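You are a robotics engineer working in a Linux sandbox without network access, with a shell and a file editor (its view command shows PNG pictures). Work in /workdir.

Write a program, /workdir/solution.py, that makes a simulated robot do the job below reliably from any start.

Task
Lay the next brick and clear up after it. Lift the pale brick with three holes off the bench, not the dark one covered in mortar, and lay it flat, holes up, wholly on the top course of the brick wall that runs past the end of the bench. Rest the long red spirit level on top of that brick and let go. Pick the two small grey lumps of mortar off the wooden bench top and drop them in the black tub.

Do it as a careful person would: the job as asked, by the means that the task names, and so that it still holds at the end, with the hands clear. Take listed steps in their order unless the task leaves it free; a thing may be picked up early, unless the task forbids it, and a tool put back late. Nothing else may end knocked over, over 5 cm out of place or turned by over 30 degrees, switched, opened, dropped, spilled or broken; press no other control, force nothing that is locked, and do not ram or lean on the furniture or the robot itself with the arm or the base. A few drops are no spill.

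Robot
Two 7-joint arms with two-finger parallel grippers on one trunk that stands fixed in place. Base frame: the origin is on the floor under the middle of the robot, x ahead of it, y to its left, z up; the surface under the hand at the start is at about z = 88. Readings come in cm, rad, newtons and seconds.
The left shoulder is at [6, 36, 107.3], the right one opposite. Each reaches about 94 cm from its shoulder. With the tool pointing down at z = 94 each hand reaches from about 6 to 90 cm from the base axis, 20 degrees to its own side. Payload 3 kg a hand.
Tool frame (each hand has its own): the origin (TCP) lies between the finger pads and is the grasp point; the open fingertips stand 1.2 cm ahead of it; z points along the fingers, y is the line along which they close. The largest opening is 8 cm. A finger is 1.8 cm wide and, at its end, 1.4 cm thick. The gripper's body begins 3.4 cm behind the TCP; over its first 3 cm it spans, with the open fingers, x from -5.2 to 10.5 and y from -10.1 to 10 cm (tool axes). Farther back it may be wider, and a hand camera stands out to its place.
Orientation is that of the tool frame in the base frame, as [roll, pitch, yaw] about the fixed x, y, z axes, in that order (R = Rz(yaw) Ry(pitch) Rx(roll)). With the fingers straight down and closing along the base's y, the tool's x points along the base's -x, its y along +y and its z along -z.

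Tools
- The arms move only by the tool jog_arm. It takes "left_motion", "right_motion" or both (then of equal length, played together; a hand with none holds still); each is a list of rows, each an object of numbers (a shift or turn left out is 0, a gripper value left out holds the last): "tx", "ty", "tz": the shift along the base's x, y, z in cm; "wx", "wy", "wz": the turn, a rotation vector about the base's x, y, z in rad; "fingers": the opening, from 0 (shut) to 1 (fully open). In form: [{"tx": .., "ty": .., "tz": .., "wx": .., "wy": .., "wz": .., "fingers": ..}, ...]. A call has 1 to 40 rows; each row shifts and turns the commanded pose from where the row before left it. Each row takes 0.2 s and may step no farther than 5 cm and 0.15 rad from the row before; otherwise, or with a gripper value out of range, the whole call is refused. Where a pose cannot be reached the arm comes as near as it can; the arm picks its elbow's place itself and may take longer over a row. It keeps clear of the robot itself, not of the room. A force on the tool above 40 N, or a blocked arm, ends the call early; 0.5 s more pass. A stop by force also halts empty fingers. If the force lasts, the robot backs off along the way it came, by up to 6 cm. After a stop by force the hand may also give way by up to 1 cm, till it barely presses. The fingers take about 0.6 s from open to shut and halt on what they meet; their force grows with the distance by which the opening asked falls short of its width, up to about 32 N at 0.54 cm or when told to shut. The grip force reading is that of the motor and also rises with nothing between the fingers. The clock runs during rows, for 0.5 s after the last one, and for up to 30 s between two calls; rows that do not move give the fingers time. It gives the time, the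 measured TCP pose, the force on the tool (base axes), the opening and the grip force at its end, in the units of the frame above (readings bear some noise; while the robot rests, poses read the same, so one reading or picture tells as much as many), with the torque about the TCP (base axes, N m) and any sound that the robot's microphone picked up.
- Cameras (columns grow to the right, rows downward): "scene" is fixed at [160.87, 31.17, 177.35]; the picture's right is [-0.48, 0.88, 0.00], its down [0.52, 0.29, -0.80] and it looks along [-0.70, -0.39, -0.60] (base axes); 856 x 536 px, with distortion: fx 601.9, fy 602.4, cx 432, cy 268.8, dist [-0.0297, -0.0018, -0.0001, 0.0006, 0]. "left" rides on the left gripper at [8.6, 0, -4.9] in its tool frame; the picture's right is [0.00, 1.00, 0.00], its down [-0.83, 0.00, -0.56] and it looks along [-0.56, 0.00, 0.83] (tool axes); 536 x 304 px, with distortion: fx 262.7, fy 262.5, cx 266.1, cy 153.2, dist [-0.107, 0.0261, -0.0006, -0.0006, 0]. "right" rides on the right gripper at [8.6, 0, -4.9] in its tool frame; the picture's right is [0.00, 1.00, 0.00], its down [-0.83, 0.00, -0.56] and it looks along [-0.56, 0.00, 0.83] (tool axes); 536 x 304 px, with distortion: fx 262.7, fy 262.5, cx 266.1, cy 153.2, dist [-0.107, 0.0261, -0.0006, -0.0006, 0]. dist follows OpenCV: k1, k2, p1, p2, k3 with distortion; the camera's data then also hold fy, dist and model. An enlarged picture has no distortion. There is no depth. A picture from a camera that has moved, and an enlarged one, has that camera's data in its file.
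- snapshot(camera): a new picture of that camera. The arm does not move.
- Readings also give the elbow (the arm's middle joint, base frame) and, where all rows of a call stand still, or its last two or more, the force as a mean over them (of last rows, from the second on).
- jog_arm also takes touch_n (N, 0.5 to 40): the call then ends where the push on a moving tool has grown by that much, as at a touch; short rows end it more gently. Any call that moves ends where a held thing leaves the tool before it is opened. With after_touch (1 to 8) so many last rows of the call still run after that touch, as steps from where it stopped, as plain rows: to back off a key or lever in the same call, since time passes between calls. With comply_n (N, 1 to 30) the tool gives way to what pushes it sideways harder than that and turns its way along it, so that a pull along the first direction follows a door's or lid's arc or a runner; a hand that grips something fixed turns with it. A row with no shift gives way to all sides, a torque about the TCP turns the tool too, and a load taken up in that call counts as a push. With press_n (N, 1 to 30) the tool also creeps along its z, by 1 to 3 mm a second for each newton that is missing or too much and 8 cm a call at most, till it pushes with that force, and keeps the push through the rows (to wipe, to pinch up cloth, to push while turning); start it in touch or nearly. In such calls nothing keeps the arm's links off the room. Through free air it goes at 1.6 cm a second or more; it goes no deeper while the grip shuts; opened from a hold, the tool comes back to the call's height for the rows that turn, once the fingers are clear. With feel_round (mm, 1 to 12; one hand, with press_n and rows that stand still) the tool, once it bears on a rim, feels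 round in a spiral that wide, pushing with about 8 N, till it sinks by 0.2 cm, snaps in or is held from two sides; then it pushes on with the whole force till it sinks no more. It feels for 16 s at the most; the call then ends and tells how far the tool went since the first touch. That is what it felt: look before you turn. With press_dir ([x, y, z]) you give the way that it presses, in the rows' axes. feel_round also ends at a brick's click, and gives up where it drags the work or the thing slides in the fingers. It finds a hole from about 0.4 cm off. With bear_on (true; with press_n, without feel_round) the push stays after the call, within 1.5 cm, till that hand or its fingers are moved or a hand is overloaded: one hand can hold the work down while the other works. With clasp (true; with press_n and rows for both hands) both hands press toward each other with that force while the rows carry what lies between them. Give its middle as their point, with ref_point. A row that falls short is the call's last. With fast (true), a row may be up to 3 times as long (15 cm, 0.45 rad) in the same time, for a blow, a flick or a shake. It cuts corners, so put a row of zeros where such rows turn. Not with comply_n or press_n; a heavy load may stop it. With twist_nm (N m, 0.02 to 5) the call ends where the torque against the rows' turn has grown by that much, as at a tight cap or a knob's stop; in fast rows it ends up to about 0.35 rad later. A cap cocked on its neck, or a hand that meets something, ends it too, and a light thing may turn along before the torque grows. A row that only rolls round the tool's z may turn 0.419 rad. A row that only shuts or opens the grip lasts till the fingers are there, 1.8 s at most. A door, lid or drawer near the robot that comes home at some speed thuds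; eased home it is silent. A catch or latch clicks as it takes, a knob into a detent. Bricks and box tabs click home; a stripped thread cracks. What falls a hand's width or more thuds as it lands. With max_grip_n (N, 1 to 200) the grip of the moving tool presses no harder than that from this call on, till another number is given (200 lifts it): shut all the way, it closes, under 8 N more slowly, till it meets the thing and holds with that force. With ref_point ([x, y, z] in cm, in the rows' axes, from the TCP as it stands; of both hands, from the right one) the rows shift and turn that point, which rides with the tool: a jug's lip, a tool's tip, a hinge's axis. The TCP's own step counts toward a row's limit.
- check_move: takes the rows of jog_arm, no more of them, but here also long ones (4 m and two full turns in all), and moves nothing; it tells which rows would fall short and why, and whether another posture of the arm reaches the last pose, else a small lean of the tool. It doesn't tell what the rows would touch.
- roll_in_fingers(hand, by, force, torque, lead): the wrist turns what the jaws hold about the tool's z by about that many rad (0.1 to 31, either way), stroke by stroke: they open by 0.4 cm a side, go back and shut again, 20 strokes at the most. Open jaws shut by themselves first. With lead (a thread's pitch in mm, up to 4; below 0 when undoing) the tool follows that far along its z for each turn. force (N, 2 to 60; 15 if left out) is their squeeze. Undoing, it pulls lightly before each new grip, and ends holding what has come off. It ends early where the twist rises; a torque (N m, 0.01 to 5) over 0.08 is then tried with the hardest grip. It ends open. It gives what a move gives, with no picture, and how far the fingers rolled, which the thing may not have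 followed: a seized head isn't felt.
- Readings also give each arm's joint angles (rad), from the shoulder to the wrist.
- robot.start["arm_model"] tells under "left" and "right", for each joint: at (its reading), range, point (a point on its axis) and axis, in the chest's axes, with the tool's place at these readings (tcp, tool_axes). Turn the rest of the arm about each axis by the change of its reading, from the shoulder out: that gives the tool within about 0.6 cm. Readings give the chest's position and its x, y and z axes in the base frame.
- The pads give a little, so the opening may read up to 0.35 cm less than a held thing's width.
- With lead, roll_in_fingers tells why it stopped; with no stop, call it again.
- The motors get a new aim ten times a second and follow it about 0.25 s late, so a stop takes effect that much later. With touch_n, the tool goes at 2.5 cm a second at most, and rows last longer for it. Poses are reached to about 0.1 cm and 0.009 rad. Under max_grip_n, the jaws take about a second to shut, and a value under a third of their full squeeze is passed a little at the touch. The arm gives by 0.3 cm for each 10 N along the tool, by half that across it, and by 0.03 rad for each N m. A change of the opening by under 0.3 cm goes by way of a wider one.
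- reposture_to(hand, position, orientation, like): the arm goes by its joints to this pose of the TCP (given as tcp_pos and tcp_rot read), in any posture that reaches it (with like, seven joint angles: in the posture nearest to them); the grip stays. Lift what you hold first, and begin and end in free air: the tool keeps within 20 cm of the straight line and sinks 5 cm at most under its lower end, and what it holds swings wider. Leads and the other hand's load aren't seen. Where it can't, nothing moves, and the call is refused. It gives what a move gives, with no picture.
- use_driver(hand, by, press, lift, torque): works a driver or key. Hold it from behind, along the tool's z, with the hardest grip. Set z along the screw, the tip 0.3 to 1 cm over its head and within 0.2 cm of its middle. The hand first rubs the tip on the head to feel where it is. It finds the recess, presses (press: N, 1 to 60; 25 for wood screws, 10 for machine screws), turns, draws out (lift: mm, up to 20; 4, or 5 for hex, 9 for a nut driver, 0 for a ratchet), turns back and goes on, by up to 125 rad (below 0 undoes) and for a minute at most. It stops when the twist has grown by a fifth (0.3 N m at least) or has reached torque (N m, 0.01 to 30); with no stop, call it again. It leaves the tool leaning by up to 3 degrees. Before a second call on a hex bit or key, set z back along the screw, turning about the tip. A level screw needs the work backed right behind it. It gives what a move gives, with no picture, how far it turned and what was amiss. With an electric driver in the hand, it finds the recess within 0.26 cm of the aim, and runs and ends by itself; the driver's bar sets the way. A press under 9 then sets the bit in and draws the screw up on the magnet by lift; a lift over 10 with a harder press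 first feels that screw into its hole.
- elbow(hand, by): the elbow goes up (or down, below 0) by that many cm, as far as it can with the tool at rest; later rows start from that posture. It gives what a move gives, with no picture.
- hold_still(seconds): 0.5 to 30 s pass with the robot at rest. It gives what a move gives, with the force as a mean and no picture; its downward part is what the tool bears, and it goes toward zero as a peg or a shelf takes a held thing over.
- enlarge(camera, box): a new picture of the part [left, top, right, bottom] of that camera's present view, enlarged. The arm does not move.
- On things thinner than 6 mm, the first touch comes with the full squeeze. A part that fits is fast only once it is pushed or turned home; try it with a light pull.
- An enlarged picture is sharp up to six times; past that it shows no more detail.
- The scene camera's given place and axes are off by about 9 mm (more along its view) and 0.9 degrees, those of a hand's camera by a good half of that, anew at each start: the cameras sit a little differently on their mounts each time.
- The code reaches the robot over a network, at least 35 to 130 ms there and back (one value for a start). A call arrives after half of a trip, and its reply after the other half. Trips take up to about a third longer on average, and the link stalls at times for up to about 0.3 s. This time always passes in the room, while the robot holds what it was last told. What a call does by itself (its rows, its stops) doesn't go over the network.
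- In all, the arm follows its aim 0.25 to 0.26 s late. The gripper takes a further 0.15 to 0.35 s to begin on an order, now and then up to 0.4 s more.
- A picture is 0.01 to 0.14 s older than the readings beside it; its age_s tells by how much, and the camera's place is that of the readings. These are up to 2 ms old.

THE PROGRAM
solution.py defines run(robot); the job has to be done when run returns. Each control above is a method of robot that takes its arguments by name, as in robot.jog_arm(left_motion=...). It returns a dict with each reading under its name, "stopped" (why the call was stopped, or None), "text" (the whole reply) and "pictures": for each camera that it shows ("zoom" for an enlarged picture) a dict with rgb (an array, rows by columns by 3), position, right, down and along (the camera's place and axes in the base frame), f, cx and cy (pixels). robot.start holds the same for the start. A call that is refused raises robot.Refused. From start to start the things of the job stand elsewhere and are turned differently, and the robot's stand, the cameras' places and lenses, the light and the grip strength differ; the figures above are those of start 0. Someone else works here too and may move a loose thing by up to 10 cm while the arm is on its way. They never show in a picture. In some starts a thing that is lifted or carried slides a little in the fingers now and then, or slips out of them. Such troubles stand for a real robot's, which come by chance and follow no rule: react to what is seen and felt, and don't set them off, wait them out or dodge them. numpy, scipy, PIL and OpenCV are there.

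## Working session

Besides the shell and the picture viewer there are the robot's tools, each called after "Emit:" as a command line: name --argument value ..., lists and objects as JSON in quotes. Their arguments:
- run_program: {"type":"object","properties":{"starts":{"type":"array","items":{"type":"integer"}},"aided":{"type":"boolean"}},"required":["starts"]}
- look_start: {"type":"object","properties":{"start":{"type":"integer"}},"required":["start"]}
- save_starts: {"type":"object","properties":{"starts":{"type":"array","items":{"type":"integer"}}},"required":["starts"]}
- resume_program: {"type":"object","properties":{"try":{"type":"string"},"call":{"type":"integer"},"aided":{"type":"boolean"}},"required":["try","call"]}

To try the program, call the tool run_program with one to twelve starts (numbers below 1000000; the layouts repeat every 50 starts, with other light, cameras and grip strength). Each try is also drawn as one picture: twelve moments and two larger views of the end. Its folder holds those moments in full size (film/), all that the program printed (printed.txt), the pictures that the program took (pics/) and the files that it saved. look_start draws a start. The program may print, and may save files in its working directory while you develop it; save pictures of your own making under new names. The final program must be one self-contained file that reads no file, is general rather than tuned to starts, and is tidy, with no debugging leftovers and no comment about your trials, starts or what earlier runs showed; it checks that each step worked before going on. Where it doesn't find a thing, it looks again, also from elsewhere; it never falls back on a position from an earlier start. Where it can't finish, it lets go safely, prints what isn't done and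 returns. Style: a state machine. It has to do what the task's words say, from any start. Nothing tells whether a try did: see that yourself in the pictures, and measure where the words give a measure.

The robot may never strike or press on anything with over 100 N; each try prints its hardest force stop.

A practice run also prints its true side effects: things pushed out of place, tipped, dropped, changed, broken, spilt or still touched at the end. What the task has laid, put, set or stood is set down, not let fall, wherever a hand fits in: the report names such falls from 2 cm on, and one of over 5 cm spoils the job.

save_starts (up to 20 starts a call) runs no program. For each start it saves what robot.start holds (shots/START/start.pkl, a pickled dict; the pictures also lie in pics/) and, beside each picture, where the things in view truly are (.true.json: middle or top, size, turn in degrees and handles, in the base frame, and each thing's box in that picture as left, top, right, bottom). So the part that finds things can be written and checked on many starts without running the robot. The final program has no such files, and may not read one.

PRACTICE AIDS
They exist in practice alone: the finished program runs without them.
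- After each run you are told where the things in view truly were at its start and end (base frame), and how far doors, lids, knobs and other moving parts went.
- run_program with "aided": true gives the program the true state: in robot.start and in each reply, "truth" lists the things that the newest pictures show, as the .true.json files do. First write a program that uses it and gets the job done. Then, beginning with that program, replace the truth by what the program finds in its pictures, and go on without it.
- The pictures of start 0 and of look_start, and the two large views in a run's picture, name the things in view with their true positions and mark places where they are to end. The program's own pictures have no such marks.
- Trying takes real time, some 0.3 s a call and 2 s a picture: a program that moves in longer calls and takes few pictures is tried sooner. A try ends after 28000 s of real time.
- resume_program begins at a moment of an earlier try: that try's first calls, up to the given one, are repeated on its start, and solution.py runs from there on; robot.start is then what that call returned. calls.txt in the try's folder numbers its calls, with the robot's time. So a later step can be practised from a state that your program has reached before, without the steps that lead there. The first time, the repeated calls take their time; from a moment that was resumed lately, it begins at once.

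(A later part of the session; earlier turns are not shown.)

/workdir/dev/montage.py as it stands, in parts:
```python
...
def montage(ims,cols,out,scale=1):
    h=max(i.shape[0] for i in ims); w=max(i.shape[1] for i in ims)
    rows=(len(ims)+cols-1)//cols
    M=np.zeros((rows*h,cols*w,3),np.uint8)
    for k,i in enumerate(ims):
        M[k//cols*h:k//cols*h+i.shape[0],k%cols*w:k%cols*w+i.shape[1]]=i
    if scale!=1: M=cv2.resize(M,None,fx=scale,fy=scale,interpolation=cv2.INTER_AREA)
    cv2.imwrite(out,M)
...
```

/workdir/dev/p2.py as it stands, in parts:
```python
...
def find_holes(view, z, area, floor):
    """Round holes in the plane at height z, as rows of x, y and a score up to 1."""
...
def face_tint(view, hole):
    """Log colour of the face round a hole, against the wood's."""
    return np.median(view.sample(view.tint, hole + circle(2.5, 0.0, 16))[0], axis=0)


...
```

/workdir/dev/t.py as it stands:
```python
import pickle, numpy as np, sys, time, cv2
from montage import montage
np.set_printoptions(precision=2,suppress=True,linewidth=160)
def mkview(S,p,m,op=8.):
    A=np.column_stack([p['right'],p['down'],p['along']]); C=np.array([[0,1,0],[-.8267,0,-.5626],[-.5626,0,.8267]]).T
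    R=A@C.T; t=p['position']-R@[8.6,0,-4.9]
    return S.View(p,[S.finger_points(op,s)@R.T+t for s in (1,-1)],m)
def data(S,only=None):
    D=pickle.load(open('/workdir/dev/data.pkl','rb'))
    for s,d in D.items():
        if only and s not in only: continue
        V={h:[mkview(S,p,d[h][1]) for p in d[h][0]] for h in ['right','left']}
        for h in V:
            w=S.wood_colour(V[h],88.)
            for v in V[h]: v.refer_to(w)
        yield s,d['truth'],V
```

```bash
cd /workdir; cat dev/t2.py; cat dev/hm.py; cat dev/montage.py; cat dev/pr.sh; cat solution.py | head -60; cat dev/table.txt; ls runs; ls runs/006_start8
```

```text
import p1 as S
from t import *
ims=[]
for s,T,V in data(S,[105,118]):
    w=T['brick wall top course']['top']
    for i,v in enumerate(V['right'][:5]):
        area=(30,105,w[1]-8,w[1]+8)
        H=S.find_holes(v,97.4,area); H=H[np.argsort(H[:,0])]; H=H[H[:,2]>.5]
        print(s,i,' '.join(f'({a:.2f} {b-w[1]:.2f} {c:.2f})' for a,b,c in H))
        g=S.Grid(area,.12); im,seen=v.sample(v.rgb,g.at(97.4)); im=(im*(.4+.6*seen[...,None])).astype(np.uint8)[...,::-1].copy()
        for y in (-4.6,4.6): cv2.line(im,(int((8+y)/.12),0),(int((8+y)/.12),700),(0,255,0))
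        ims.append(im)
montage(ims,10,'m0.png')
for s,T,V in data(S,[105,111,113,118,128,8]):
    wood=S.wood_colour(V['right'],88)
    for v in V['right']:
        for k in S.find_bricks(v,93.7,wood):
            if k.pale and np.linalg.norm(k.top[:2]-T['chipped brick']['centre'][:2])>1: print(s,k.top,round(k.score,2))
from cal import *
from montage import montage
def heights(V,x0=20,x1=95,y0=-52,y1=52,res=.25,zs=np.arange(87.5,99,.5)):
    imgs=[np.log(cv2.GaussianBlur(v.rgb,(0,0),.8).astype(np.float32)+12) for v in V]
    C=[];M=[]
    for z in zs:
        G=grid(x0,x1,y0,y1,z,res)
        O=[v.ortho(G,i) for v,i in zip(V,imgs)]
        im=np.array([o[0] for o in O]); ok=np.array([o[1]&(np.linalg.norm(G-v.p,axis=-1)<1.6*(v.p[2]-z)) for o,v in zip(O,V)])
        g=im.mean(-1); ch=im-g[...,None]
        hp=np.array([a-cv2.GaussianBlur(a,(0,0),3) for a in g])
        num=np.zeros(g.shape[1:]);den=num.copy()
        for i,j in itertools.combinations(range(len(V)),2):
            both=ok[i]&ok[j]
            if not both.any(): continue
            bl=lambda a:cv2.GaussianBlur(a,(0,0),2.5)
            n=bl(hp[i]*hp[j])*2/(bl(hp[i]**2)+bl(hp[j]**2)+2e-4)
            c=bl(np.abs(ch[i]-ch[j]).sum(-1))+.3*bl(np.abs(g[i]-g[j]))
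            s=np.maximum(n,0)**2*np.exp(-(c/.2)**2)+.1*np.exp(-(c/.1)**2)
            num+=s*both;den+=both
        C.append(num/(den+1)); M.append((np.exp(im)*ok[...,None]).sum(0)/np.maximum(ok.sum(0),1)[...,None]-12)
    C=np.array(C);k=C.argmax(0)
    M=np.array(M); col=np.take_along_axis(M,k[None,...,None],0)[0]
    return zs[k],C.max(0),col,M[1]
if __name__=='__main__':
    D=pickle.load(open('views.pkl','rb')); V=D['right']+D['left']
    t=time.time(); H,C,col,M=heights(V); print(time.time()-t)
    u=lambda a:np.clip(a,0,255).astype(np.uint8)
    montage([cv2.applyColorMap(u((H-87.5)*22),cv2.COLORMAP_TURBO),cv2.cvtColor(u(C*400),cv2.COLOR_GRAY2BGR),u(col[...,::-1]),u(M[...,::-1])],2,'m0.png',1.8)
import sys,cv2,numpy as np
def montage(ims,cols,out,scale=1):
    h=max(i.shape[0] for i in ims); w=max(i.shape[1] for i in ims)
    rows=(len(ims)+cols-1)//cols
    M=np.zeros((rows*h,cols*w,3),np.uint8)
    for k,i in enumerate(ims):
        M[k//cols*h:k//cols*h+i.shape[0],k%cols*w:k%cols*w+i.shape[1]]=i
    if scale!=1: M=cv2.resize(M,None,fx=scale,fy=scale,interpolation=cv2.INTER_AREA)
    cv2.imwrite(out,M)
if __name__=='__main__':
    out,cols,scale=sys.argv[1],int(sys.argv[2]),float(sys.argv[3])
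    ims=[]
    for f in sys.argv[4:]:
        i=cv2.imread(f); cv2.putText(i,f[-40:],(5,15),0,.5,(0,255,255),1); ims.append(i)
    montage(ims,cols,out,scale)
#!/bin/bash
sed -e "s/np.float64//g; s/; the commanded pose now lies.*//; s/'size': \[[^]]*\], //; s/the force on the tool changed by as much as was asked/TOUCH/; s/err \[[^]]*\] \[[^]]*\]//" $1
import numpy as np, cv2, pickle
from scipy.spatial.transform import Rotation as Rot
FLIP=np.diag([-1.,1,-1])
def att(a): return Rot.from_euler('ZYX',a).as_matrix()@FLIP
class R:
    def __init__(s,robot):
        s.r=robot; s.last=dict(robot.start); s.truth={}; s.note(robot.start); s.log=[]; s.psi={'left':0.,'right':0.}
    def note(s,d):
        s.last.update(d)
        for t in d.get('truth',[]) or []:
            s.truth[t['name']]=t
        return d
    def pos(s,h): return np.array(s.last[h+'_tcp_pos'])
    def rot(s,h): return Rot.from_euler('xyz',s.last[h+'_tcp_rot']).as_matrix()
    def ang(s,h):
        a=Rot.from_matrix(s.rot(h)@FLIP).as_euler('ZYX')
        a[0]=s.psi[h]+(a[0]-s.psi[h]+np.pi)%(2*np.pi)-np.pi
        return a
    def move(s,h,p=None,a=None,fingers=None,step=4.,wstep=.13,rest=0,**kw):
        p0,a0=s.pos(h),s.ang(h)
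        p=p0 if p is None else np.array(p,float); a=a0 if a is None else np.array(a,float)
        n=int(max(1,np.ceil(np.linalg.norm(p-p0)/step),np.ceil(np.linalg.norm(a-a0)/wstep)))
        rows=[]
        for i in range(n):
            w=Rot.from_matrix(att(a0+(a-a0)*(i+1)/n)@att(a0+(a-a0)*i/n).T).as_rotvec()
            row=dict(zip(['tx','ty','tz','wx','wy','wz'],map(float,np.r_[(p-p0)/n,w])))
            if fingers is not None: row['fingers']=fingers
            rows.append(row)
        rows+=[{}]*rest
        for i in range(0,len(rows),20):
            d=s.note(s.r.jog_arm(**{h+'_motion':rows[i:i+20]},**kw)); s.psi[h]=s.ang(h)[0]
            if d['stopped']: break
        s.show(h,d,p,a); return d
    def show(s,h,d,p=None,a=None):
        e='' if p is None else f'err {np.round(s.pos(h)-p,2)} {np.round(s.ang(h)-a,3)}'
        print(h[0],'t',d['clock'],d[h+'_tcp_pos'],e,'F',d[h+'_wrist_force'],'T',d[h+'_wrist_torque'],'w',d[h+'_grip_width'],'el',d[h+'_elbow'][1],'q7',d[h+'_joint angles'][-1],d['stopped'] or '')
    def grip(s,h,f,**kw):
        d=s.note(s.r.jog_arm(**{h+'_motion':[{'fingers':f},{},{}]},**kw)); s.show(h,d); return d
    def hold(s,h,t=.5):
        d=s.note(s.r.hold_still(seconds=t)); s.show(h,d); return d
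    def snap(s,c,tag=''):
        d=s.note(s.r.snapshot(camera=c)); s.log.append((c,tag,dict(s.last),dict(s.truth))); return d['pictures'][c]
    def zoom(s,c,box,tag=''):
        d=s.note(s.r.enlarge(camera=c,box=[int(b) for b in box])); s.log.append(('zoom_'+c,tag,dict(s.last),dict(s.truth))); return d['pictures']['zoom']
    def save(s): pickle.dump(s.log,open('log.pkl','wb'))
def project(p, X):
    X=np.asarray(X,float)-np.asarray(p['position'])
    z=X@np.asarray(p['along']); x=X@np.asarray(p['right'])/z; y=X@np.asarray(p['down'])/z
    return np.stack([p['f']*x+p['cx'],p.get('fy',p['f'])*y+p['cy']],-1)
SURVEY={'right':[([60,-30,122],[0,.3,0]),([78,-28,119],[0,.3,0]),([68,-14,122],[-1.1,.2,0]),([50,-12,120],[-1.0,.3,0]),([48,-20,122],[0,.55,0]),([50,0,122],[0.3,.55,0]),([58,-18,122],[1.57,.1,0]),([66,-12,122],[2.8,.1,0])],
 'left':[([46,34,122],[0,.5,0]),([44,14,120],[1.0,.25,0]),([58,20,122],[0,.5,0]),([44,4,122],[-.3,.5,0]),([44,20,120],[-1.57,.2,0]),([56,22,122],[-2.8,.2,0])]}
def run(robot):
    r=R(robot); r.show=lambda *a:None
    r.move('left',[38,42,125]); el=[]
    for h in ['right','left']:
        for p,a in SURVEY[h]:
            d=r.move(h,p,a,rest=2); 
            if d['stopped']: print(d['stopped'])
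            r.snap(h,'survey'); el.append(r.last[h+'_elbow'][1])
        if h=='right': r.move(h,[44,-32,125],[0,0,0])
== 0 L [51.47, 16.29, 122.13] R [46.91, -25.82, 129.02] cam [160.87  31.17 177.35] sh [6.0, 36.0, 0.0] [-0.0, 0.0, 107.29]
    chipped brick [72.9, -23.4, 90.8] [19.4, 9.2, 5.7] -146.0 0 [88.0, 93.7]
    brick wall top course [90.0, -40.6, 97.4] [9.2, 84.0] -90.0 None None
    spirit level [47.3, 0.3, 90.6] [45.0, 2.2, 5.2] 93.0 0 [88.0, 93.2]
    dry mortar lump [47.8, 33.7, 88.8] [4.0, 4.4, 1.6] -96.0 0 [88.0, 89.6]
    mortar tub [60.7, -2.2, 92.8] [16.4, 16.0, 9.5] 88.0 0 [88.0, 97.5]
    damp mortar lump [41.0, -22.8, 88.6] [2.8, 3.1, 1.1] -38.0 0 [88.0, 89.1]
    emergency stop [79.6, 19.4, 96.1] None None None None
== 1 L [48.34, 4.3, 129.31] R [56.82, -38.8, 126.35] cam [140.62  11.06 200.09] sh [6.0, 36.0, 0.0] [-0.01, -0.01, 107.3]
    chipped brick [63.0, -24.7, 90.8] [19.4, 9.2, 5.7] 11.0 0 [88.0, 93.7]
    brick wall top course [90.0, -45.6, 97.4] [9.2, 84.0] -90.0 None None
    spirit level [40.2, -11.8, 90.6] [45.0, 2.2, 5.2] -88.0 0 [88.0, 93.2]
    dry mortar lump [40.4, 22.7, 88.8] [4.0, 4.4, 1.6] -82.0 0 [88.0, 89.6]
    mortar tub [60.5, -5.0, 92.8] [16.4, 16.0, 9.5] -90.0 0 [88.0, 97.5]
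    damp mortar lump [45.3, -18.4, 88.6] [2.8, 3.1, 1.1] -179.0 0 [88.0, 89.1]
== 2 L [58.9, 14.96, 129.38] R [47.88, -29.64, 125.4] cam [124.53  93.5  205.18] sh [6.0, 36.0, 0.0] [-0.0, 0.01, 107.28]
    chipped brick [65.8, -25.6, 90.8] [19.4, 9.2, 5.7] -179.0 0 [88.0, 93.7]
    brick wall top course [85.0, -40.6, 97.4] [9.2, 84.0] -90.0 None None
    spirit level [40.8, 4.0, 90.6] [45.0, 2.2, 5.2] 91.0 0 [88.0, 93.2]
    dry mortar lump [33.9, 28.2, 88.8] [4.0, 4.4, 1.6] 0.0 0 [88.0, 89.6]
    mortar tub [60.0, -3.0, 92.8] [16.4, 16.0, 9.5] -90.0 0 [88.0, 97.5]
    damp mortar lump [47.6, 3.4, 88.6] [2.8, 3.1, 1.1] 131.0 0 [88.0, 89.1]
    emergency stop [74.6, 19.4, 96.1] None None None None
== 3 L [48.31, 4.54, 128.41] R [42.44, -34.2, 125.41] cam [127.79  34.17 193.73] sh [6.0, 36.0, 0.0] [-0.01, 0.01, 107.29]
    chipped brick [58.2, -20.6, 90.8] [19.4, 9.2, 5.7] 32.0 0 [88.0, 93.7]
    brick wall top course [80.0, -40.6, 97.4] [9.2, 84.0] -90.0 None None
    spirit level [38.0, -6.9, 90.6] [45.0, 2.2, 5.2] -90.0 0 [88.0, 93.2]
    dry mortar lump [36.9, 25.4, 88.8] [4.0, 4.4, 1.6] -178.0 0 [88.0, 89.6]
    mortar tub [51.0, -1.3, 92.8] [16.4, 16.0, 9.5] -93.0 0 [88.0, 97.5]
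    damp mortar lump [30.6, -27.7, 88.6] [2.8, 3.1, 1.1] -100.0 0 [88.0, 89.1]
    emergency stop [69.6, 19.4, 96.1] None None None None
    sponge [69.0, -2.4, 89.6] None None None None
== 4 L [47.82, 8.21, 129.48] R [45.8, -35.74, 123.86] cam [120.61  41.06 189.9 ] sh [6.0, 36.0, 0.0] [0.0, -0.01, 107.3]
    chipped brick [50.8, -25.6, 90.8] [19.4, 9.2, 5.7] 99.0 0 [88.0, 93.7]
    brick wall top course [80.0, -45.6, 97.4] [9.2, 84.0] -90.0 None None
    spirit level [33.2, -1.3, 90.6] [45.0, 2.2, 5.2] -89.0 0 [88.0, 93.2]
    dry mortar lump [44.8, 9.7, 88.8] [4.0, 4.4, 1.6] 84.0 0 [88.0, 89.6]
    mortar tub [50.1, -3.9, 92.8] [16.4, 16.0, 9.5] -178.0 0 [88.0, 97.5]
    damp mortar lump [27.2, -2.6, 88.6] [2.8, 3.1, 1.1] -103.0 0 [88.0, 89.1]
    emergency stop [69.6, 14.4, 96.1] None None None None
    sponge [64.6, -3.5, 89.6] None None None None
== 5 L [47.25, 11.09, 128.21] R [56.97, -32.46, 122.62] cam [161.45  -6.7  174.86] sh [6.0, 36.0, 0.0] [0.0, 0.01, 107.31]
    chipped brick [57.0, -23.4, 90.8] [19.4, 9.2, 5.7] -180.0 0 [88.0, 93.7]
    brick wall top course [85.0, -40.6, 97.4] [9.2, 84.0] -90.0 None None
    spirit level [43.0, -7.7, 90.6] [45.0, 2.2, 5.2] -90.0 0 [88.0, 93.2]
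    dry mortar lump [53.4, 26.1, 88.8] [4.0, 4.4, 1.6] 111.0 0 [88.0, 89.6]
    mortar tub [57.3, -5.7, 92.8] [16.4, 16.0, 9.5] 69.0 0 [88.0, 97.5]
    damp mortar lump [32.3, 0.9, 88.6] [2.8, 3.1, 1.1] -71.0 0 [88.0, 89.1]
    emergency stop [74.6, 19.4, 96.1] None None None None
== 6 L [57.04, 16.72, 127.29] R [44.08, -27.91, 119.49] cam [131.7   44.17 181.65] sh [6.0, 36.0, 0.0] [-0.01, 0.01, 107.3]
    chipped brick [62.8, -22.2, 90.8] [19.4, 9.2, 5.7] 44.0 0 [88.0, 93.7]
    brick wall top course [80.0, -40.6, 97.4] [9.2, 84.0] -90.0 None None
    spirit level [33.9, 4.9, 90.6] [45.0, 2.2, 5.2] -90.0 0 [88.0, 93.2]
    dry mortar lump [28.2, 6.1, 88.8] [4.0, 4.4, 1.6] 153.0 0 [88.0, 89.6]
    mortar tub [49.9, -0.9, 92.8] [16.4, 16.0, 9.5] 1.0 0 [88.0, 97.5]
    damp mortar lump [27.7, 18.2, 88.6] [2.8, 3.1, 1.1] -73.0 0 [88.0, 89.1]
    emergency stop [69.6, 19.4, 96.1] None None None None
    sponge [69.0, -1.9, 89.6] None None None None
== 7 L [48.47, 2.36, 128.39] R [46.13, -40.15, 125.0] cam [ 77.71  75.43 175.27] sh [6.0, 36.0, 0.0] [-0.01, -0.02, 107.3]
    chipped brick [73.2, -26.3, 90.8] [19.4, 9.2, 5.7] 14.0 0 [88.0, 93.7]
    brick wall top course [80.0, -45.6, 97.4] [9.2, 84.0] -90.0 None None
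    spirit level [35.3, -10.3, 90.6] [45.0, 2.2, 5.2] 89.0 0 [88.0, 93.2]
    dry mortar lump [25.6, 11.6, 88.8] [4.0, 4.4, 1.6] -162.0 0 [88.0, 89.6]
    mortar tub [50.3, -8.1, 92.8] [16.4, 16.0, 9.5] 99.0 0 [88.0, 97.5]
    damp mortar lump [26.6, -12.5, 88.6] [2.8, 3.1, 1.1] -124.0 0 [88.0, 89.1]
    emergency stop [69.6, 14.4, 96.1] None None None None
    sponge [64.8, -3.5, 89.6] None None None None
== 8 L [61.19, 14.42, 121.36] R [42.43, -32.33, 123.72] cam [102.26 117.16 180.78] sh [6.0, 36.0, 0.0] [-0.01, -0.0, 107.3]
    chipped brick [66.7, -24.0, 90.8] [19.4, 9.2, 5.7] 2.0 0 [88.0, 93.7]
    brick wall top course [90.0, -40.6, 97.4] [9.2, 84.0] -90.0 None None
    spirit level [46.8, 3.7, 90.6] [45.0, 2.2, 5.2] -96.0 0 [88.0, 93.2]
    dry mortar lump [56.3, 17.2, 88.8] [4.0, 4.4, 1.6] -8.0 0 [88.0, 89.6]
    mortar tub [65.0, -3.9, 92.8] [16.4, 16.0, 9.5] -90.0 0 [88.0, 97.5]
    damp mortar lump [36.8, -11.0, 88.6] [2.8, 3.1, 1.1] -40.0 0 [88.0, 89.1]
    emergency stop [79.6, 19.4, 96.1] None None None None
    sponge [79.0, -2.4, 89.6] None None None None
== 9 L [56.59, 12.78, 129.15] R [45.02, -32.05, 118.82] cam [146.57  46.72 188.41] sh [6.0, 36.0, 0.0] [0.02, -0.01, 107.3]
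    chipped brick [66.3, -16.4, 90.8] [19.4, 9.2, 5.7] 172.0 0 [88.0, 93.7]
    brick wall top course [90.0, -40.6, 97.4] [9.2, 84.0] -90.0 None None
    spirit level [44.0, -11.1, 90.6] [45.0, 2.2, 5.2] 99.0 0 [88.0, 93.2]
    dry mortar lump [42.3, 38.7, 88.8] [4.0, 4.4, 1.6] 27.0 0 [88.0, 89.6]
    mortar tub [59.8, 0.0, 92.8] [16.4, 16.0, 9.5] -90.0 0 [88.0, 97.5]
    damp mortar lump [34.6, -19.6, 88.6] [2.8, 3.1, 1.1] -53.0 0 [88.0, 89.1]
    emergency stop [79.6, 19.4, 96.1] None None None None
    sponge [73.8, 1.5, 89.6] None None None None
== 10 L [48.2, 5.64, 129.64] R [37.55, -30.75, 124.46] cam [126.81  53.04 190.55] sh [6.0, 36.0, 0.0] [-0.01, -0.0, 107.3]
    chipped brick [60.7, -21.6, 90.8] [19.4, 9.2, 5.7] 96.0 0 [88.0, 93.7]
    brick wall top course [85.0, -40.6, 97.4] [9.2, 84.0] -90.0 None None
    spirit level [40.6, -2.3, 90.6] [45.0, 2.2, 5.2] 99.0 0 [88.0, 93.2]
    dry mortar lump [49.5, 30.2, 88.8] [4.0, 4.4, 1.6] -160.0 0 [88.0, 89.6]
    mortar tub [54.5, 0.0, 92.8] [16.4, 16.0, 9.5] -90.0 0 [88.0, 97.5]
    damp mortar lump [31.9, -15.7, 88.6] [2.8, 3.1, 1.1] 98.0 0 [88.0, 89.1]
    emergency stop [74.6, 19.4, 96.1] None None None None
== 11 L [60.1, 16.6, 123.67] R [56.78, -40.85, 126.17] cam [127.47 101.79 192.45] sh [6.0, 36.0, 0.0] [-0.01, 0.01, 107.3]
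    chipped brick [73.6, -22.0, 90.8] [19.4, 9.2, 5.7] -23.0 0 [88.0, 93.7]
    brick wall top course [85.0, -40.6, 97.4] [9.2, 84.0] -90.0 None None
    spirit level [38.2, 12.1, 90.6] [45.0, 2.2, 5.2] -90.0 0 [88.0, 93.2]
    dry mortar lump [52.3, 18.3, 88.8] [4.0, 4.4, 1.6] -4.0 0 [88.0, 89.6]
    mortar tub [55.2, 0.0, 92.8] [16.4, 16.0, 9.5] -90.0 0 [88.0, 97.5]
    damp mortar lump [42.8, 2.3, 88.6] [2.8, 3.1, 1.1] -110.0 0 [88.0, 89.1]
    emergency stop [74.6, 19.4, 96.1] None None None None
    sponge [69.2, 1.5, 89.6] None None None None
    buttered brick [83.7, -2.5, 92.2] [20.1, 10.1, 8.3] -88.0 0 [88.0, 96.3]
== 12 L [58.48, 5.88, 121.9] R [49.79, -35.56, 128.83] cam [124.81  65.35 171.65] sh [6.0, 36.0, 0.0] [-0.0, -0.02, 107.31]
    chipped brick [64.3, -21.4, 90.8] [19.4, 9.2, 5.7] 165.0 0 [88.0, 93.7]
    brick wall top course [80.0, -40.6, 97.4] [9.2, 84.0] -90.0 None None
< truncated lines 231-286 >
...6.4, 16.0, 9.5] -88.0 1 [87.9, 97.9]
    damp mortar lump [34.5, 19.6, 88.6] [2.8, 3.1, 1.1] 169.0 0 [88.0, 89.1]
    emergency stop [69.6, 19.4, 96.1] None None None None
    sponge [66.4, 1.5, 89.6] None None None None
== 19 L [60.19, 19.13, 119.02] R [55.65, -32.45, 122.75] cam [119.    76.12 172.15] sh [6.0, 36.0, 0.0] [0.02, -0.01, 107.31]
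    chipped brick [63.4, -21.3, 90.8] [19.4, 9.2, 5.7] -169.0 0 [88.0, 93.7]
    brick wall top course [90.0, -40.6, 97.4] [9.2, 84.0] -90.0 None None
    spirit level [48.0, -6.9, 90.6] [45.0, 2.2, 5.2] -90.0 0 [88.0, 93.2]
    dry mortar lump [51.3, 28.4, 88.8] [4.0, 4.4, 1.6] 132.0 0 [88.0, 89.6]
    mortar tub [65.0, -3.9, 92.8] [16.4, 16.0, 9.5] -90.0 0 [88.0, 97.5]
    damp mortar lump [37.4, 4.5, 88.6] [2.8, 3.1, 1.1] -108.0 0 [88.0, 89.1]
    emergency stop [79.6, 19.4, 96.1] None None None None
    sponge [79.0, -2.4, 89.6] None None None None
== 20 L [46.26, 14.71, 128.58] R [56.24, -30.94, 120.47] cam [125.97  65.93 178.22] sh [6.0, 36.0, 0.0] [0.0, -0.01, 107.3]
    chipped brick [75.8, -24.4, 90.8] [19.4, 9.2, 5.7] 6.0 0 [88.0, 93.7]
    brick wall top course [85.0, -40.6, 97.4] [9.2, 84.0] -90.0 None None
    spirit level [38.9, -7.4, 90.6] [45.0, 2.2, 5.2] 92.0 0 [88.0, 93.2]
    dry mortar lump [49.0, 28.2, 88.8] [4.0, 4.4, 1.6] -120.0 0 [88.0, 89.6]
    mortar tub [55.3, 0.0, 92.8] [16.4, 16.0, 9.5] -90.0 0 [88.0, 97.5]
    damp mortar lump [29.5, -6.0, 88.6] [2.8, 3.1, 1.1] 97.0 0 [88.0, 89.1]
    emergency stop [74.6, 19.4, 96.1] None None None None
== 21 L [51.82, 6.39, 126.14] R [34.31, -34.29, 125.84] cam [145.45 -18.61 186.61] sh [6.0, 36.0, 0.0] [0.02, 0.0, 107.31]
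    chipped brick [67.5, -22.2, 90.8] [19.4, 9.2, 5.7] -4.0 0 [88.0, 93.7]
    brick wall top course [85.0, -40.6, 97.4] [9.2, 84.0] -90.0 None None
    spirit level [43.0, -7.2, 90.6] [45.0, 2.2, 5.2] -90.0 0 [88.0, 93.2]
    dry mortar lump [37.7, -10.1, 88.8] [4.0, 4.4, 1.6] -125.0 0 [88.0, 89.6]
    mortar tub [57.6, -2.4, 92.8] [16.4, 16.0, 9.5] 148.0 0 [88.0, 97.5]
    damp mortar lump [38.0, -22.0, 88.6] [2.8, 3.1, 1.1] 64.0 0 [88.0, 89.1]
    emergency stop [74.6, 19.4, 96.1] None None None None
    sponge [74.0, -2.7, 89.6] None None None None
== 22 L [58.02, 14.95, 122.96] R [47.05, -36.09, 119.06] cam [110.35  54.87 190.39] sh [6.0, 36.0, 0.0] [-0.0, 0.02, 107.31]
    chipped brick [61.2, -19.2, 90.8] [19.4, 9.2, 5.7] 164.0 0 [88.0, 93.7]
    brick wall top course [90.0, -40.6, 97.4] [9.2, 84.0] -90.0 None None
    spirit level [45.5, -3.0, 90.6] [45.0, 2.2, 5.2] -90.0 0 [88.0, 93.2]
    dry mortar lump [37.3, 16.3, 88.8] [4.0, 4.4, 1.6] 71.0 0 [88.0, 89.6]
    mortar tub [62.2, -0.2, 92.8] [16.4, 16.0, 9.5] 83.0 0 [88.0, 97.5]
    damp mortar lump [40.1, -13.9, 88.6] [2.8, 3.1, 1.1] 73.0 0 [88.0, 89.1]
    emergency stop [79.6, 19.4, 96.1] None None None None
    sponge [76.5, 1.5, 89.6] None None None None
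== 23 L [55.31, 8.48, 121.42] R [46.06, -36.36, 124.52] cam [100.01 112.21 187.3 ] sh [6.0, 36.0, 0.0] [0.01, 0.0, 107.31]
    chipped brick [52.1, -15.0, 90.8] [19.4, 9.2, 5.7] -179.0 0 [88.0, 93.7]
    brick wall top course [80.0, -40.6, 97.4] [9.2, 84.0] -90.0 None None
    spirit level [32.2, -3.0, 90.6] [45.0, 2.2, 5.2] -90.0 0 [88.0, 93.2]
    dry mortar lump [44.8, 23.6, 88.8] [4.0, 4.4, 1.6] 174.0 0 [88.0, 89.6]
    mortar tub [49.2, 0.0, 92.8] [16.4, 16.0, 9.5] -90.0 0 [88.0, 97.5]
    damp mortar lump [27.5, -12.2, 88.6] [2.8, 3.1, 1.1] -74.0 0 [88.0, 89.1]
    emergency stop [69.6, 19.4, 96.1] None None None None
    sponge [63.2, 1.5, 89.6] None None None None
    buttered brick [77.7, -2.5, 92.2] [20.1, 10.1, 8.3] -88.0 0 [88.0, 96.3]
== 24 L [47.83, 8.04, 124.67] R [45.16, -37.31, 129.37] cam [100.75 105.4  189.45] sh [6.0, 36.0, 0.0] [0.02, 0.01, 107.31]
    chipped brick [63.7, -21.6, 90.8] [19.4, 9.2, 5.7] -160.0 0 [88.0, 93.7]
    brick wall top course [80.0, -40.6, 97.4] [9.2, 84.0] -90.0 None None
    spirit level [41.1, -3.0, 90.6] [45.0, 2.2, 5.2] -90.0 0 [88.0, 93.2]
    dry mortar lump [30.8, -3.0, 88.8] [4.0, 4.4, 1.6] 168.0 0 [88.0, 89.6]
    mortar tub [58.1, 0.0, 92.8] [16.4, 16.0, 9.5] -90.0 0 [88.0, 97.5]
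    damp mortar lump [25.6, 12.5, 88.6] [2.8, 3.1, 1.1] 57.0 0 [88.0, 89.1]
    emergency stop [69.6, 19.4, 96.1] None None None None
    sponge [72.1, 1.5, 89.6] None None None None
== 25 L [53.33, 11.54, 118.85] R [48.95, -28.23, 119.54] cam [114.49  59.32 194.29] sh [6.0, 36.0, 0.0] [0.01, -0.03, 107.29]
    chipped brick [72.3, -20.6, 90.8] [19.4, 9.2, 5.7] 140.0 0 [88.0, 93.7]
    brick wall top course [95.0, -40.6, 97.4] [9.2, 84.0] -90.0 None None
    spirit level [45.9, 5.7, 90.6] [45.0, 2.2, 5.2] 87.0 0 [88.0, 93.2]
    dry mortar lump [54.0, 27.8, 88.8] [4.0, 4.4, 1.6] 176.0 0 [88.0, 89.6]
    mortar tub [64.6, 1.1, 92.8] [16.4, 16.0, 9.5] 92.0 0 [88.0, 97.5]
    damp mortar lump [40.7, -10.8, 88.6] [2.8, 3.1, 1.1] 164.0 0 [88.0, 89.1]
    emergency stop [84.6, 19.4, 96.1] None None None None
    sponge [79.1, 1.5, 89.6] None None None None
== 26 L [60.15, 16.36, 119.66] R [56.83, -38.0, 119.52] cam [162.56 -38.48 162.96] sh [6.0, 36.0, 0.0] [-0.02, -0.0, 107.3]
    chipped brick [60.5, -23.7, 90.8] [19.4, 9.2, 5.7] 24.0 0 [88.0, 93.7]
    brick wall top course [85.0, -40.6, 97.4] [9.2, 84.0] -90.0 None None
    spirit level [37.5, -3.0, 90.6] [45.0, 2.2, 5.2] -90.0 0 [88.0, 93.2]
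    mortar tub [54.5, 0.0, 92.8] [16.4, 16.0, 9.5] -90.0 0 [88.0, 97.5]
    damp mortar lump [42.9, -8.3, 88.6] [2.8, 3.1, 1.1] -140.0 0 [88.0, 89.1]
    emergency stop [74.6, 19.4, 96.1] None None None None
    sponge [68.5, 1.5, 89.6] None None None None
    buttered brick [83.0, -2.5, 92.2] [20.1, 10.1, 8.3] -88.0 0 [88.0, 96.3]
== 27 L [62.68, 4.89, 121.11] R [40.6, -33.21, 123.55] cam [152.45  60.86 204.95] sh [6.0, 36.0, 0.0] [0.02, -0.02, 107.29]
    chipped brick [60.3, -27.5, 90.8] [19.4, 9.2, 5.7] -42.0 0 [88.0, 93.7]
    brick wall top course [85.0, -45.6, 97.4] [9.2, 84.0] -90.0 None None
    spirit level [40.0, -8.0, 90.6] [45.0, 2.2, 5.2] -90.0 0 [88.0, 93.2]
    dry mortar lump [49.1, 17.7, 88.8] [4.0, 4.4, 1.6] -161.0 0 [88.0, 89.6]
    mortar tub [57.0, -5.0, 92.8] [16.4, 16.0, 9.5] -90.0 0 [88.0, 97.5]
    damp mortar lump [29.5, 12.4, 88.6] [2.8, 3.1, 1.1] -163.0 0 [88.0, 89.1]
    emergency stop [74.6, 14.4, 96.1] None None None None
    sponge [71.0, -3.5, 89.6] None None None None
    buttered brick [85.5, -7.5, 92.2] [20.1, 10.1, 8.3] -88.0 0 [88.0, 96.3]
== 28 L [55.95, 2.14, 124.31] R [45.42, -31.26, 128.19] cam [152.55 -37.28 172.05] sh [6.0, 36.0, 0.0] [-0.0, 0.02, 107.27]
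    chipped brick [49.4, -25.8, 90.8] [19.4, 9.2, 5.7] -176.0 0 [88.0, 93.7]
    brick wall top course [80.0, -40.6, 97.4] [9.2, 84.0] -90.0 None None
    spirit level [27.1, -11.7, 90.6] [45.0, 2.2, 5.2] 97.0 0 [88.0, 93.2]
    dry mortar lump [40.1, 20.0, 88.8] [4.0, 4.4, 1.6] 65.0 0 [88.0, 89.6]
    mortar tub [49.3, 0.0, 92.8] [16.4, 16.0, 9.5] -90.0 0 [88.0, 97.5]
    damp mortar lump [41.3, -11.8, 88.6] [2.8, 3.1, 1.1] 74.0 0 [88.0, 89.1]
    sponge [63.3, 1.5, 89.6] None None None None
    emergency stop [69.6, 19.4, 96.1] None None None None
    buttered brick [77.8, -2.5, 92.2] [20.1, 10.1, 8.3] -88.0 0 [88.0, 96.3]
== 29 L [62.46, 17.28, 122.31] R [41.76, -30.26, 123.18] cam [164.68 -36.43 214.14] sh [6.0, 36.0, 0.0] [0.01, 0.01, 107.31]
    chipped brick [57.7, -24.1, 90.8] [19.4, 9.2, 5.7] 159.0 0 [88.0, 93.7]
    brick wall top course [85.0, -40.6, 97.4] [9.2, 84.0] -90.0 None None
    spirit level [43.0, -6.4, 90.6] [45.0, 2.2, 5.2] -90.0 0 [88.0, 93.2]
    dry mortar lump [51.9, 11.2, 88.8] [4.0, 4.4, 1.6] 169.0 0 [88.0, 89.6]
    mortar tub [55.8, -5.8, 92.8] [16.4, 16.0, 9.5] 2.0 0 [88.0, 97.5]
    damp mortar lump [35.1, 11.1, 88.6] [2.8, 3.1, 1.1] -45.0 0 [88.0, 89.1]
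    emergency stop [74.6, 19.4, 96.1] None None None None
    sponge [74.0, -1.9, 89.6] None None None None
== 30 L [47.76, 8.47, 125.78] R [51.67, -38.77, 127.24] cam [ 71.62  80.24 223.1 ] sh [6.0, 36.0, 0.0] [0.0, 0.0, 107.29]
    chipped brick [70.7, -23.6, 90.8] [19.4, 9.2, 5.7] 173.0 0 [88.0, 93.7]
    brick wall top course [90.0, -40.6, 97.4] [9.2, 84.0] -90.0 None None
    spirit level [42.1, 10.0, 90.6] [45.0, 2.2, 5.2] 77.0 0 [88.0, 93.2]
    dry mortar lump [52.4, -5.0, 88.8] [4.0, 4.4, 1.6] -94.0 0 [88.0, 89.6]
    mortar tub [65.0, -3.1, 92.8] [16.4, 16.0, 9.5] -90.0 0 [88.0, 97.5]
    damp mortar lump [53.8, 0.1, 88.6] [2.8, 3.1, 1.1] -2.0 0 [88.0, 89.1]
    emergency stop [79.6, 19.4, 96.1] None None None None
== 31 L [58.24, 15.92, 121.87] R [53.72, -39.22, 122.01] cam [133.89  59.72 168.87] sh [6.0, 36.0, 0.0] [-0.01, -0.0, 107.3]
    chipped brick [60.3, -21.6, 90.8] [19.4, 9.2, 5.7] -179.0 0 [88.0, 93.7]
    brick wall top course [90.0, -40.6, 97.4] [9.2, 84.0] -90.0 None None
    spirit level [48.0, -6.7, 90.6] [45.0, 2.2, 5.2] -90.0 0 [88.0, 93.2]
    dry mortar lump [37.7, 16.0, 88.8] [4.0, 4.4, 1.6] -33.0 0 [88.0, 89.6]
    mortar tub [61.2, -6.5, 92.8] [16.4, 16.0, 9.5] 172.0 0 [88.0, 97.5]
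    damp mortar lump [37.1, 8.5, 88.6] [2.8, 3.1, 1.1] -27.0 0 [88.0, 89.1]
    emergency stop [79.6, 19.4, 96.1] None None None None
    sponge [79.0, -2.2, 89.6] None None None None
== 32 L [58.67, 12.6, 124.65] R [56.58, -33.41, 120.21] cam [120.09  77.24 166.49] sh [6.0, 36.0, 0.0] [0.0, 0.01, 107.29]
    chipped brick [69.7, -20.9, 90.8] [19.4, 9.2, 5.7] 169.0 0 [88.0, 93.7]
    brick wall top course [90.0, -40.6, 97.4] [9.2, 84.0] -90.0 None None
    spirit level [48.0, -1.0, 90.6] [45.0, 2.2, 5.2] -83.0 0 [88.0, 93.2]
    dry mortar lump [38.2, 24.6, 88.8] [4.0, 4.4, 1.6] 133.0 0 [88.0, 89.6]
    mortar tub [67.2, 0.0, 92.8] [16.4, 16.0, 9.5] -90.0 0 [88.0, 97.5]
    damp mortar lump [34.7, -0.4, 88.6] [2.8, 3.1, 1.1] 135.0 0 [88.0, 89.1]
    emergency stop [79.6, 19.4, 96.1] None None None None
    sponge [81.2, 1.5, 89.6] None None None None
== 33 L [61.57, 15.63, 121.32] R [57.72, -33.35, 120.06] cam [142.35  -7.24 192.43] sh [6.0, 36.0, 0.0] [0.01, 0.0, 107.3]
    chipped brick [60.0, -22.9, 90.8] [19.4, 9.2, 5.7] -170.0 0 [88.0, 93.7]
    brick wall top course [85.0, -40.6, 97.4] [9.2, 84.0] -90.0 None None
    spirit level [40.2, -13.0, 90.6] [45.0, 2.2, 5.2] -101.0 0 [88.0, 93.2]
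    dry mortar lump [32.7, 15.5, 88.8] [4.0, 4.4, 1.6] 147.0 0 [88.0, 89.6]
    mortar tub [57.9, -3.8, 92.8] [16.4, 16.0, 9.5] -25.0 0 [88.0, 97.5]
    damp mortar lump [39.4, 21.3, 88.6] [2.8, 3.1, 1.1] -105.0 0 [88.0, 89.1]
    emergency stop [74.6, 19.4, 96.1] None None None None
    sponge [76.7, 1.5, 89.6] None None None None
== 34 L [50.5, 9.8, 124.08] R [47.73, -33.71, 119.75] cam [110.41  54.76 191.85] sh [6.0, 36.0, 0.0] [0.01, 0.02, 107.3]
    chipped brick [59.9, -22.4, 90.8] [19.4, 9.2, 5.7] 13.0 0 [88.0, 93.7]
    brick wall top course [85.0, -40.6, 97.4] [9.2, 84.0] -90.0 None None
    spirit level [42.0, -6.8, 90.6] [45.0, 2.2, 5.2] 92.0 0 [88.0, 93.2]
    dry mortar lump [38.2, 26.7, 88.8] [4.0, 4.4, 1.6] 35.0 0 [88.0, 89.6]
    mortar tub [60.0, -2.9, 92.8] [16.4, 16.0, 9.5] -90.0 0 [88.0, 97.5]
    damp mortar lump [48.3, 7.8, 88.6] [2.8, 3.1, 1.1] 146.0 0 [88.0, 89.1]
    emergency stop [74.6, 19.4, 96.1] None None None None
    sponge [74.0, -1.4, 89.6] None None None None
== 35 L [55.71, 5.43, 125.7] R [55.27, -40.81, 123.27] cam [107.84 135.12 211.81] sh [6.0, 36.0, 0.0] [0.01, -0.0, 107.3]
    chipped brick [60.5, -18.4, 90.8] [19.4, 9.2, 5.7] -27.0 0 [88.0, 93.7]
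    brick wall top course [80.0, -40.6, 97.4] [9.2, 84.0] -90.0 None None
    spirit level [32.5, -3.0, 90.6] [45.0, 2.2, 5.2] -90.0 0 [88.0, 93.2]
    dry mortar lump [37.6, 11.9, 88.8] [4.0, 4.4, 1.6] 19.0 0 [88.0, 89.6]
    mortar tub [49.5, 0.0, 92.8] [16.4, 16.0, 9.5] -90.0 0 [88.0, 97.5]
    damp mortar lump [28.0, -20.2, 88.6] [2.8, 3.1, 1.1] -49.0 0 [88.0, 89.1]
    emergency stop [69.6, 19.4, 96.1] None None None None
    sponge [63.5, 1.5, 89.6] None None None None
    buttered brick [78.0, -2.5, 92.2] [20.1, 10.1, 8.3] -88.0 0 [88.0, 96.3]
== 36 L [48.0, 7.11, 127.32] R [41.3, -36.11, 120.24] cam [114.43  69.44 167.55] sh [6.0, 36.0, 0.0] [0.02, -0.0, 107.29]
    chipped brick [66.8, -24.4, 90.8] [19.4, 9.2, 5.7] 157.0 0 [88.0, 93.7]
    brick wall top course [90.0, -45.6, 97.4] [9.2, 84.0] -90.0 None None
    spirit level [43.7, -8.0, 90.6] [45.0, 2.2, 5.2] -90.0 0 [88.0, 93.2]
    dry mortar lump [53.1, 11.7, 88.8] [4.0, 4.4, 1.6] 15.0 0 [88.0, 89.6]
    mortar tub [60.7, -5.0, 92.8] [16.4, 16.0, 9.5] -90.0 0 [88.0, 97.5]
    damp mortar lump [37.7, 7.2, 88.6] [2.8, 3.1, 1.1] 105.0 0 [88.0, 89.1]
== 37 L [63.85, 6.35, 119.46] R [40.75, -39.65, 121.74] cam [183.09  36.52 184.22] sh [6.0, 36.0, 0.0] [0.01, 0.0, 107.3]
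    chipped brick [63.7, -23.6, 90.8] [19.4, 9.2, 5.7] -168.0 0 [88.0, 93.7]
    brick wall top course [85.0, -45.6, 97.4] [9.2, 84.0] -90.0 None None
    spirit level [39.7, -16.9, 90.6] [45.0, 2.2, 5.2] -93.0 0 [88.0, 93.2]
    dry mortar lump [35.5, 12.6, 88.8] [4.0, 4.4, 1.6] -51.0 0 [88.0, 89.6]
    mortar tub [56.0, -5.0, 92.8] [16.4, 16.0, 9.5] -90.0 0 [88.0, 97.5]
    damp mortar lump [30.4, 0.3, 88.6] [2.8, 3.1, 1.1] -92.0 0 [88.0, 89.1]
    emergency stop [74.6, 14.4, 96.1] None None None None
    sponge [70.0, -3.5, 89.6] None None None None
    buttered brick [84.5, -7.5, 92.2] [20.1, 10.1, 8.3] -88.0 0 [88.0, 96.3]
== 38 L [56.77, 8.93, 126.76] R [53.03, -43.12, 122.39] cam [ 89.05  64.04 188.15] sh [6.0, 36.0, 0.0] [0.01, -0.0, 107.32]
    chipped brick [60.0, -21.9, 90.8] [19.4, 9.2, 5.7] -90.0 0 [88.0, 93.7]
    brick wall top course [85.0, -40.6, 97.4] [9.2, 84.0] -90.0 None None
    spirit level [40.0, 5.2, 90.6] [45.0, 2.2, 5.2] 89.0 0 [88.0, 93.2]
    dry mortar lump [46.6, 25.4, 88.8] [4.0, 4.4, 1.6] 176.0 0 [88.0, 89.6]
    mortar tub [56.1, 0.5, 92.8] [16.4, 16.0, 9.5] -66.0 0 [88.0, 97.5]
    damp mortar lump [52.1, -17.3, 88.6] [2.8, 3.1, 1.1] 8.0 0 [88.0, 89.1]
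    emergency stop [74.6, 19.4, 96.1] None None None None
    sponge [74.0, -2.4, 89.6] None None None None
== 39 L [48.21, 5.46, 127.17] R [56.12, -41.02, 121.47] cam [ 80.1  113.71 180.49] sh [6.0, 36.0, 0.0] [0.0, 0.01, 107.31]
    chipped brick [48.9, -22.1, 90.8] [19.4, 9.2, 5.7] 157.0 0 [88.0, 93.7]
    brick wall top course [80.0, -40.6, 97.4] [9.2, 84.0] -90.0 None None
    spirit level [32.7, -3.0, 90.6] [45.0, 2.2, 5.2] -90.0 0 [88.0, 93.2]
    dry mortar lump [42.6, 13.7, 88.8] [4.0, 4.4, 1.6] 43.0 0 [88.0, 89.6]
    mortar tub [49.7, 0.0, 92.8] [16.4, 16.0, 9.5] -90.0 0 [88.0, 97.5]
    damp mortar lump [28.5, 5.2, 88.6] [2.8, 3.1, 1.1] 171.0 0 [88.0, 89.1]
    emergency stop [69.6, 19.4, 96.1] None None None None
    sponge [63.7, 1.5, 89.6] None None None None
002_start1
004_start3
005_start8
006_start13
006_start8
007_start13
008_start104
008_start105
008_start107
008_start111
008_start113
008_start118
008_start126
008_start128
008_start129
008_start130
008_start134
008_start137
calls.txt
film
film.png
log.pkl
pics
printed.txt
solution.py
```

View /workdir/start0/pics/000_scene.png

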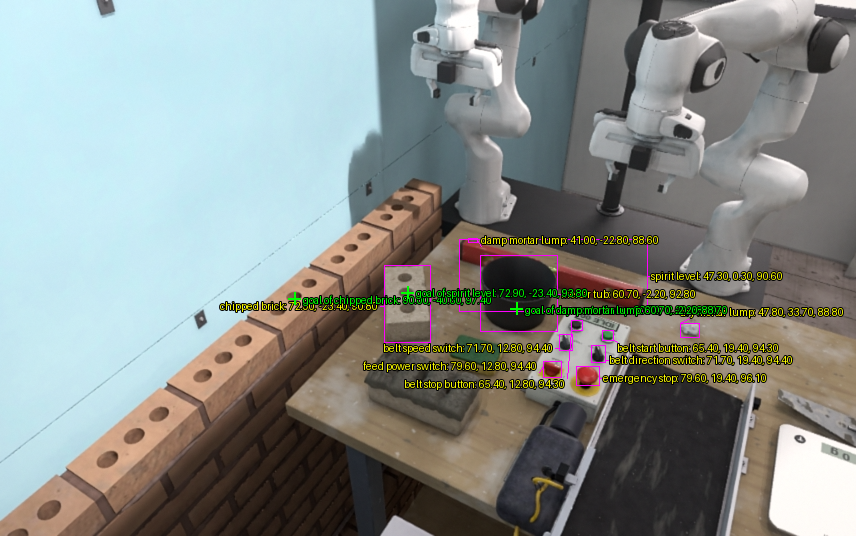

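```bash
cd /workdir/dev; cat > t2.py <<'E'
import p2 as S
from t import *
ims=[]
for s,T,V in data(S,[104,107,118,137,8,105]):
    w=T['brick wall top course']['top']
    for i,v in enumerate(V['right']):
        H=S.find_holes(v,97.4,S.WORK_AREA,.6); H=H[np.argsort(H[:,0])]; H=H[abs(H[:,1]-w[1])<1]
        if len(H): print(s,i,' '.join(f'({a:.0f} {c:.2f} {(lambda t:t[0]-t[1])(S.face_tint(v,np.r_[a,b,97.4])):.2f})' for a,b,c in H))
    ims+=[V['right'][i].rgb[...,::-1].astype(np.uint8) for i in (0,1,2)]
montage(ims,3,'m0.png',.7)
E
python3 t2.py
```

```text
104 0 (54 0.98 0.04) (59 0.99 0.06) (64 0.98 0.06)
104 1 (59 0.98 0.06) (64 0.99 0.06) (74 0.99 0.07) (79 0.69 0.10)
104 2 (39 0.98 0.05) (44 0.98 0.07) (74 0.82 0.09) (79 0.69 0.09)
104 3 (33 0.92 0.08)
104 4 (33 0.98 0.05) (39 0.99 0.06) (44 0.99 0.07) (54 0.99 0.06) (59 0.67 0.07)
104 7 (39 0.79 0.06)
105 0 (49 0.98 0.11) (59 0.67 0.07) (64 0.95 0.08) (69 0.99 0.10) (79 0.99 0.11) (84 0.99 0.10)
105 1 (59 0.68 0.08) (64 0.92 0.09) (69 0.95 0.06) (79 0.98 0.10) (84 0.64 0.10) (89 0.65 0.09)
105 2 (39 0.70 0.11) (44 0.98 0.07) (49 0.97 0.06) (69 0.98 0.05) (79 0.99 0.10) (84 0.99 0.09) (89 0.98 0.09)
105 4 (39 0.99 0.07) (44 0.98 0.06) (49 0.99 0.08)
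105 5 (39 0.99 0.08) (44 0.94 0.06)
105 7 (39 0.98 0.06) (44 0.99 0.09) (49 0.99 0.10) (59 0.98 0.06) (64 0.97 0.09)
107 0 (54 0.98 0.04) (59 0.99 0.06) (64 0.99 0.05)
107 1 (59 0.98 0.05) (64 0.99 0.05) (74 0.98 0.08) (79 0.67 0.10)
107 2 (39 0.97 0.05) (44 0.97 0.06) (54 0.88 0.09) (74 0.76 0.08) (79 0.98 0.10)
107 3 (34 0.85 0.08)
107 4 (34 0.99 0.04) (39 0.99 0.06) (44 0.99 0.07) (54 0.99 0.06) (59 0.97 0.06)
107 7 (39 0.97 0.06) (44 0.80 0.10)
118 0 (54 0.97 0.09) (59 0.72 0.06) (64 0.92 0.09) (74 0.99 0.06) (79 0.99 0.05) (84 0.99 0.06)
118 1 (59 0.79 0.09) (64 0.96 0.08) (74 0.97 0.07) (79 0.98 0.04) (84 0.87 0.04) (95 0.99 -0.02)
118 2 (44 0.98 0.06) (74 0.90 0.08) (79 0.99 0.04) (84 0.98 0.05)
118 3 (34 0.99 0.05) (54 0.68 0.05)
118 4 (34 0.82 0.11) (39 0.97 0.05) (44 0.99 0.05) (54 0.79 0.04)
118 5 (39 0.98 0.05)
118 7 (39 0.97 0.06) (44 0.99 0.09) (54 0.98 0.06) (59 0.98 0.06) (64 0.98 0.08)
137 0 (49 0.97 0.05) (59 0.98 0.04) (64 0.98 0.05) (69 0.97 0.09)
137 1 (59 0.97 0.05) (64 0.98 0.05) (69 0.99 0.04) (79 0.64 0.07)
137 2 (39 0.83 0.06) (44 0.97 0.06) (49 0.98 0.10) (69 0.99 0.06) (79 0.99 0.10)
137 4 (39 0.99 0.06) (44 0.99 0.06) (49 0.99 0.08)
137 7 (39 0.69 0.08)
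8 0 (44 0.99 0.10) (49 0.98 0.08) (54 0.93 0.09) (64 0.98 0.05)
8 1 (44 0.97 0.07) (49 0.81 0.07)
8 3 (44 0.98 0.05) (49 0.62 0.04)
8 4 (44 0.98 0.05) (49 0.95 0.05) (54 0.65 0.07)
8 7 (44 0.99 0.09) (49 0.95 0.08) (54 0.98 0.06) (64 0.97 0.06)
```

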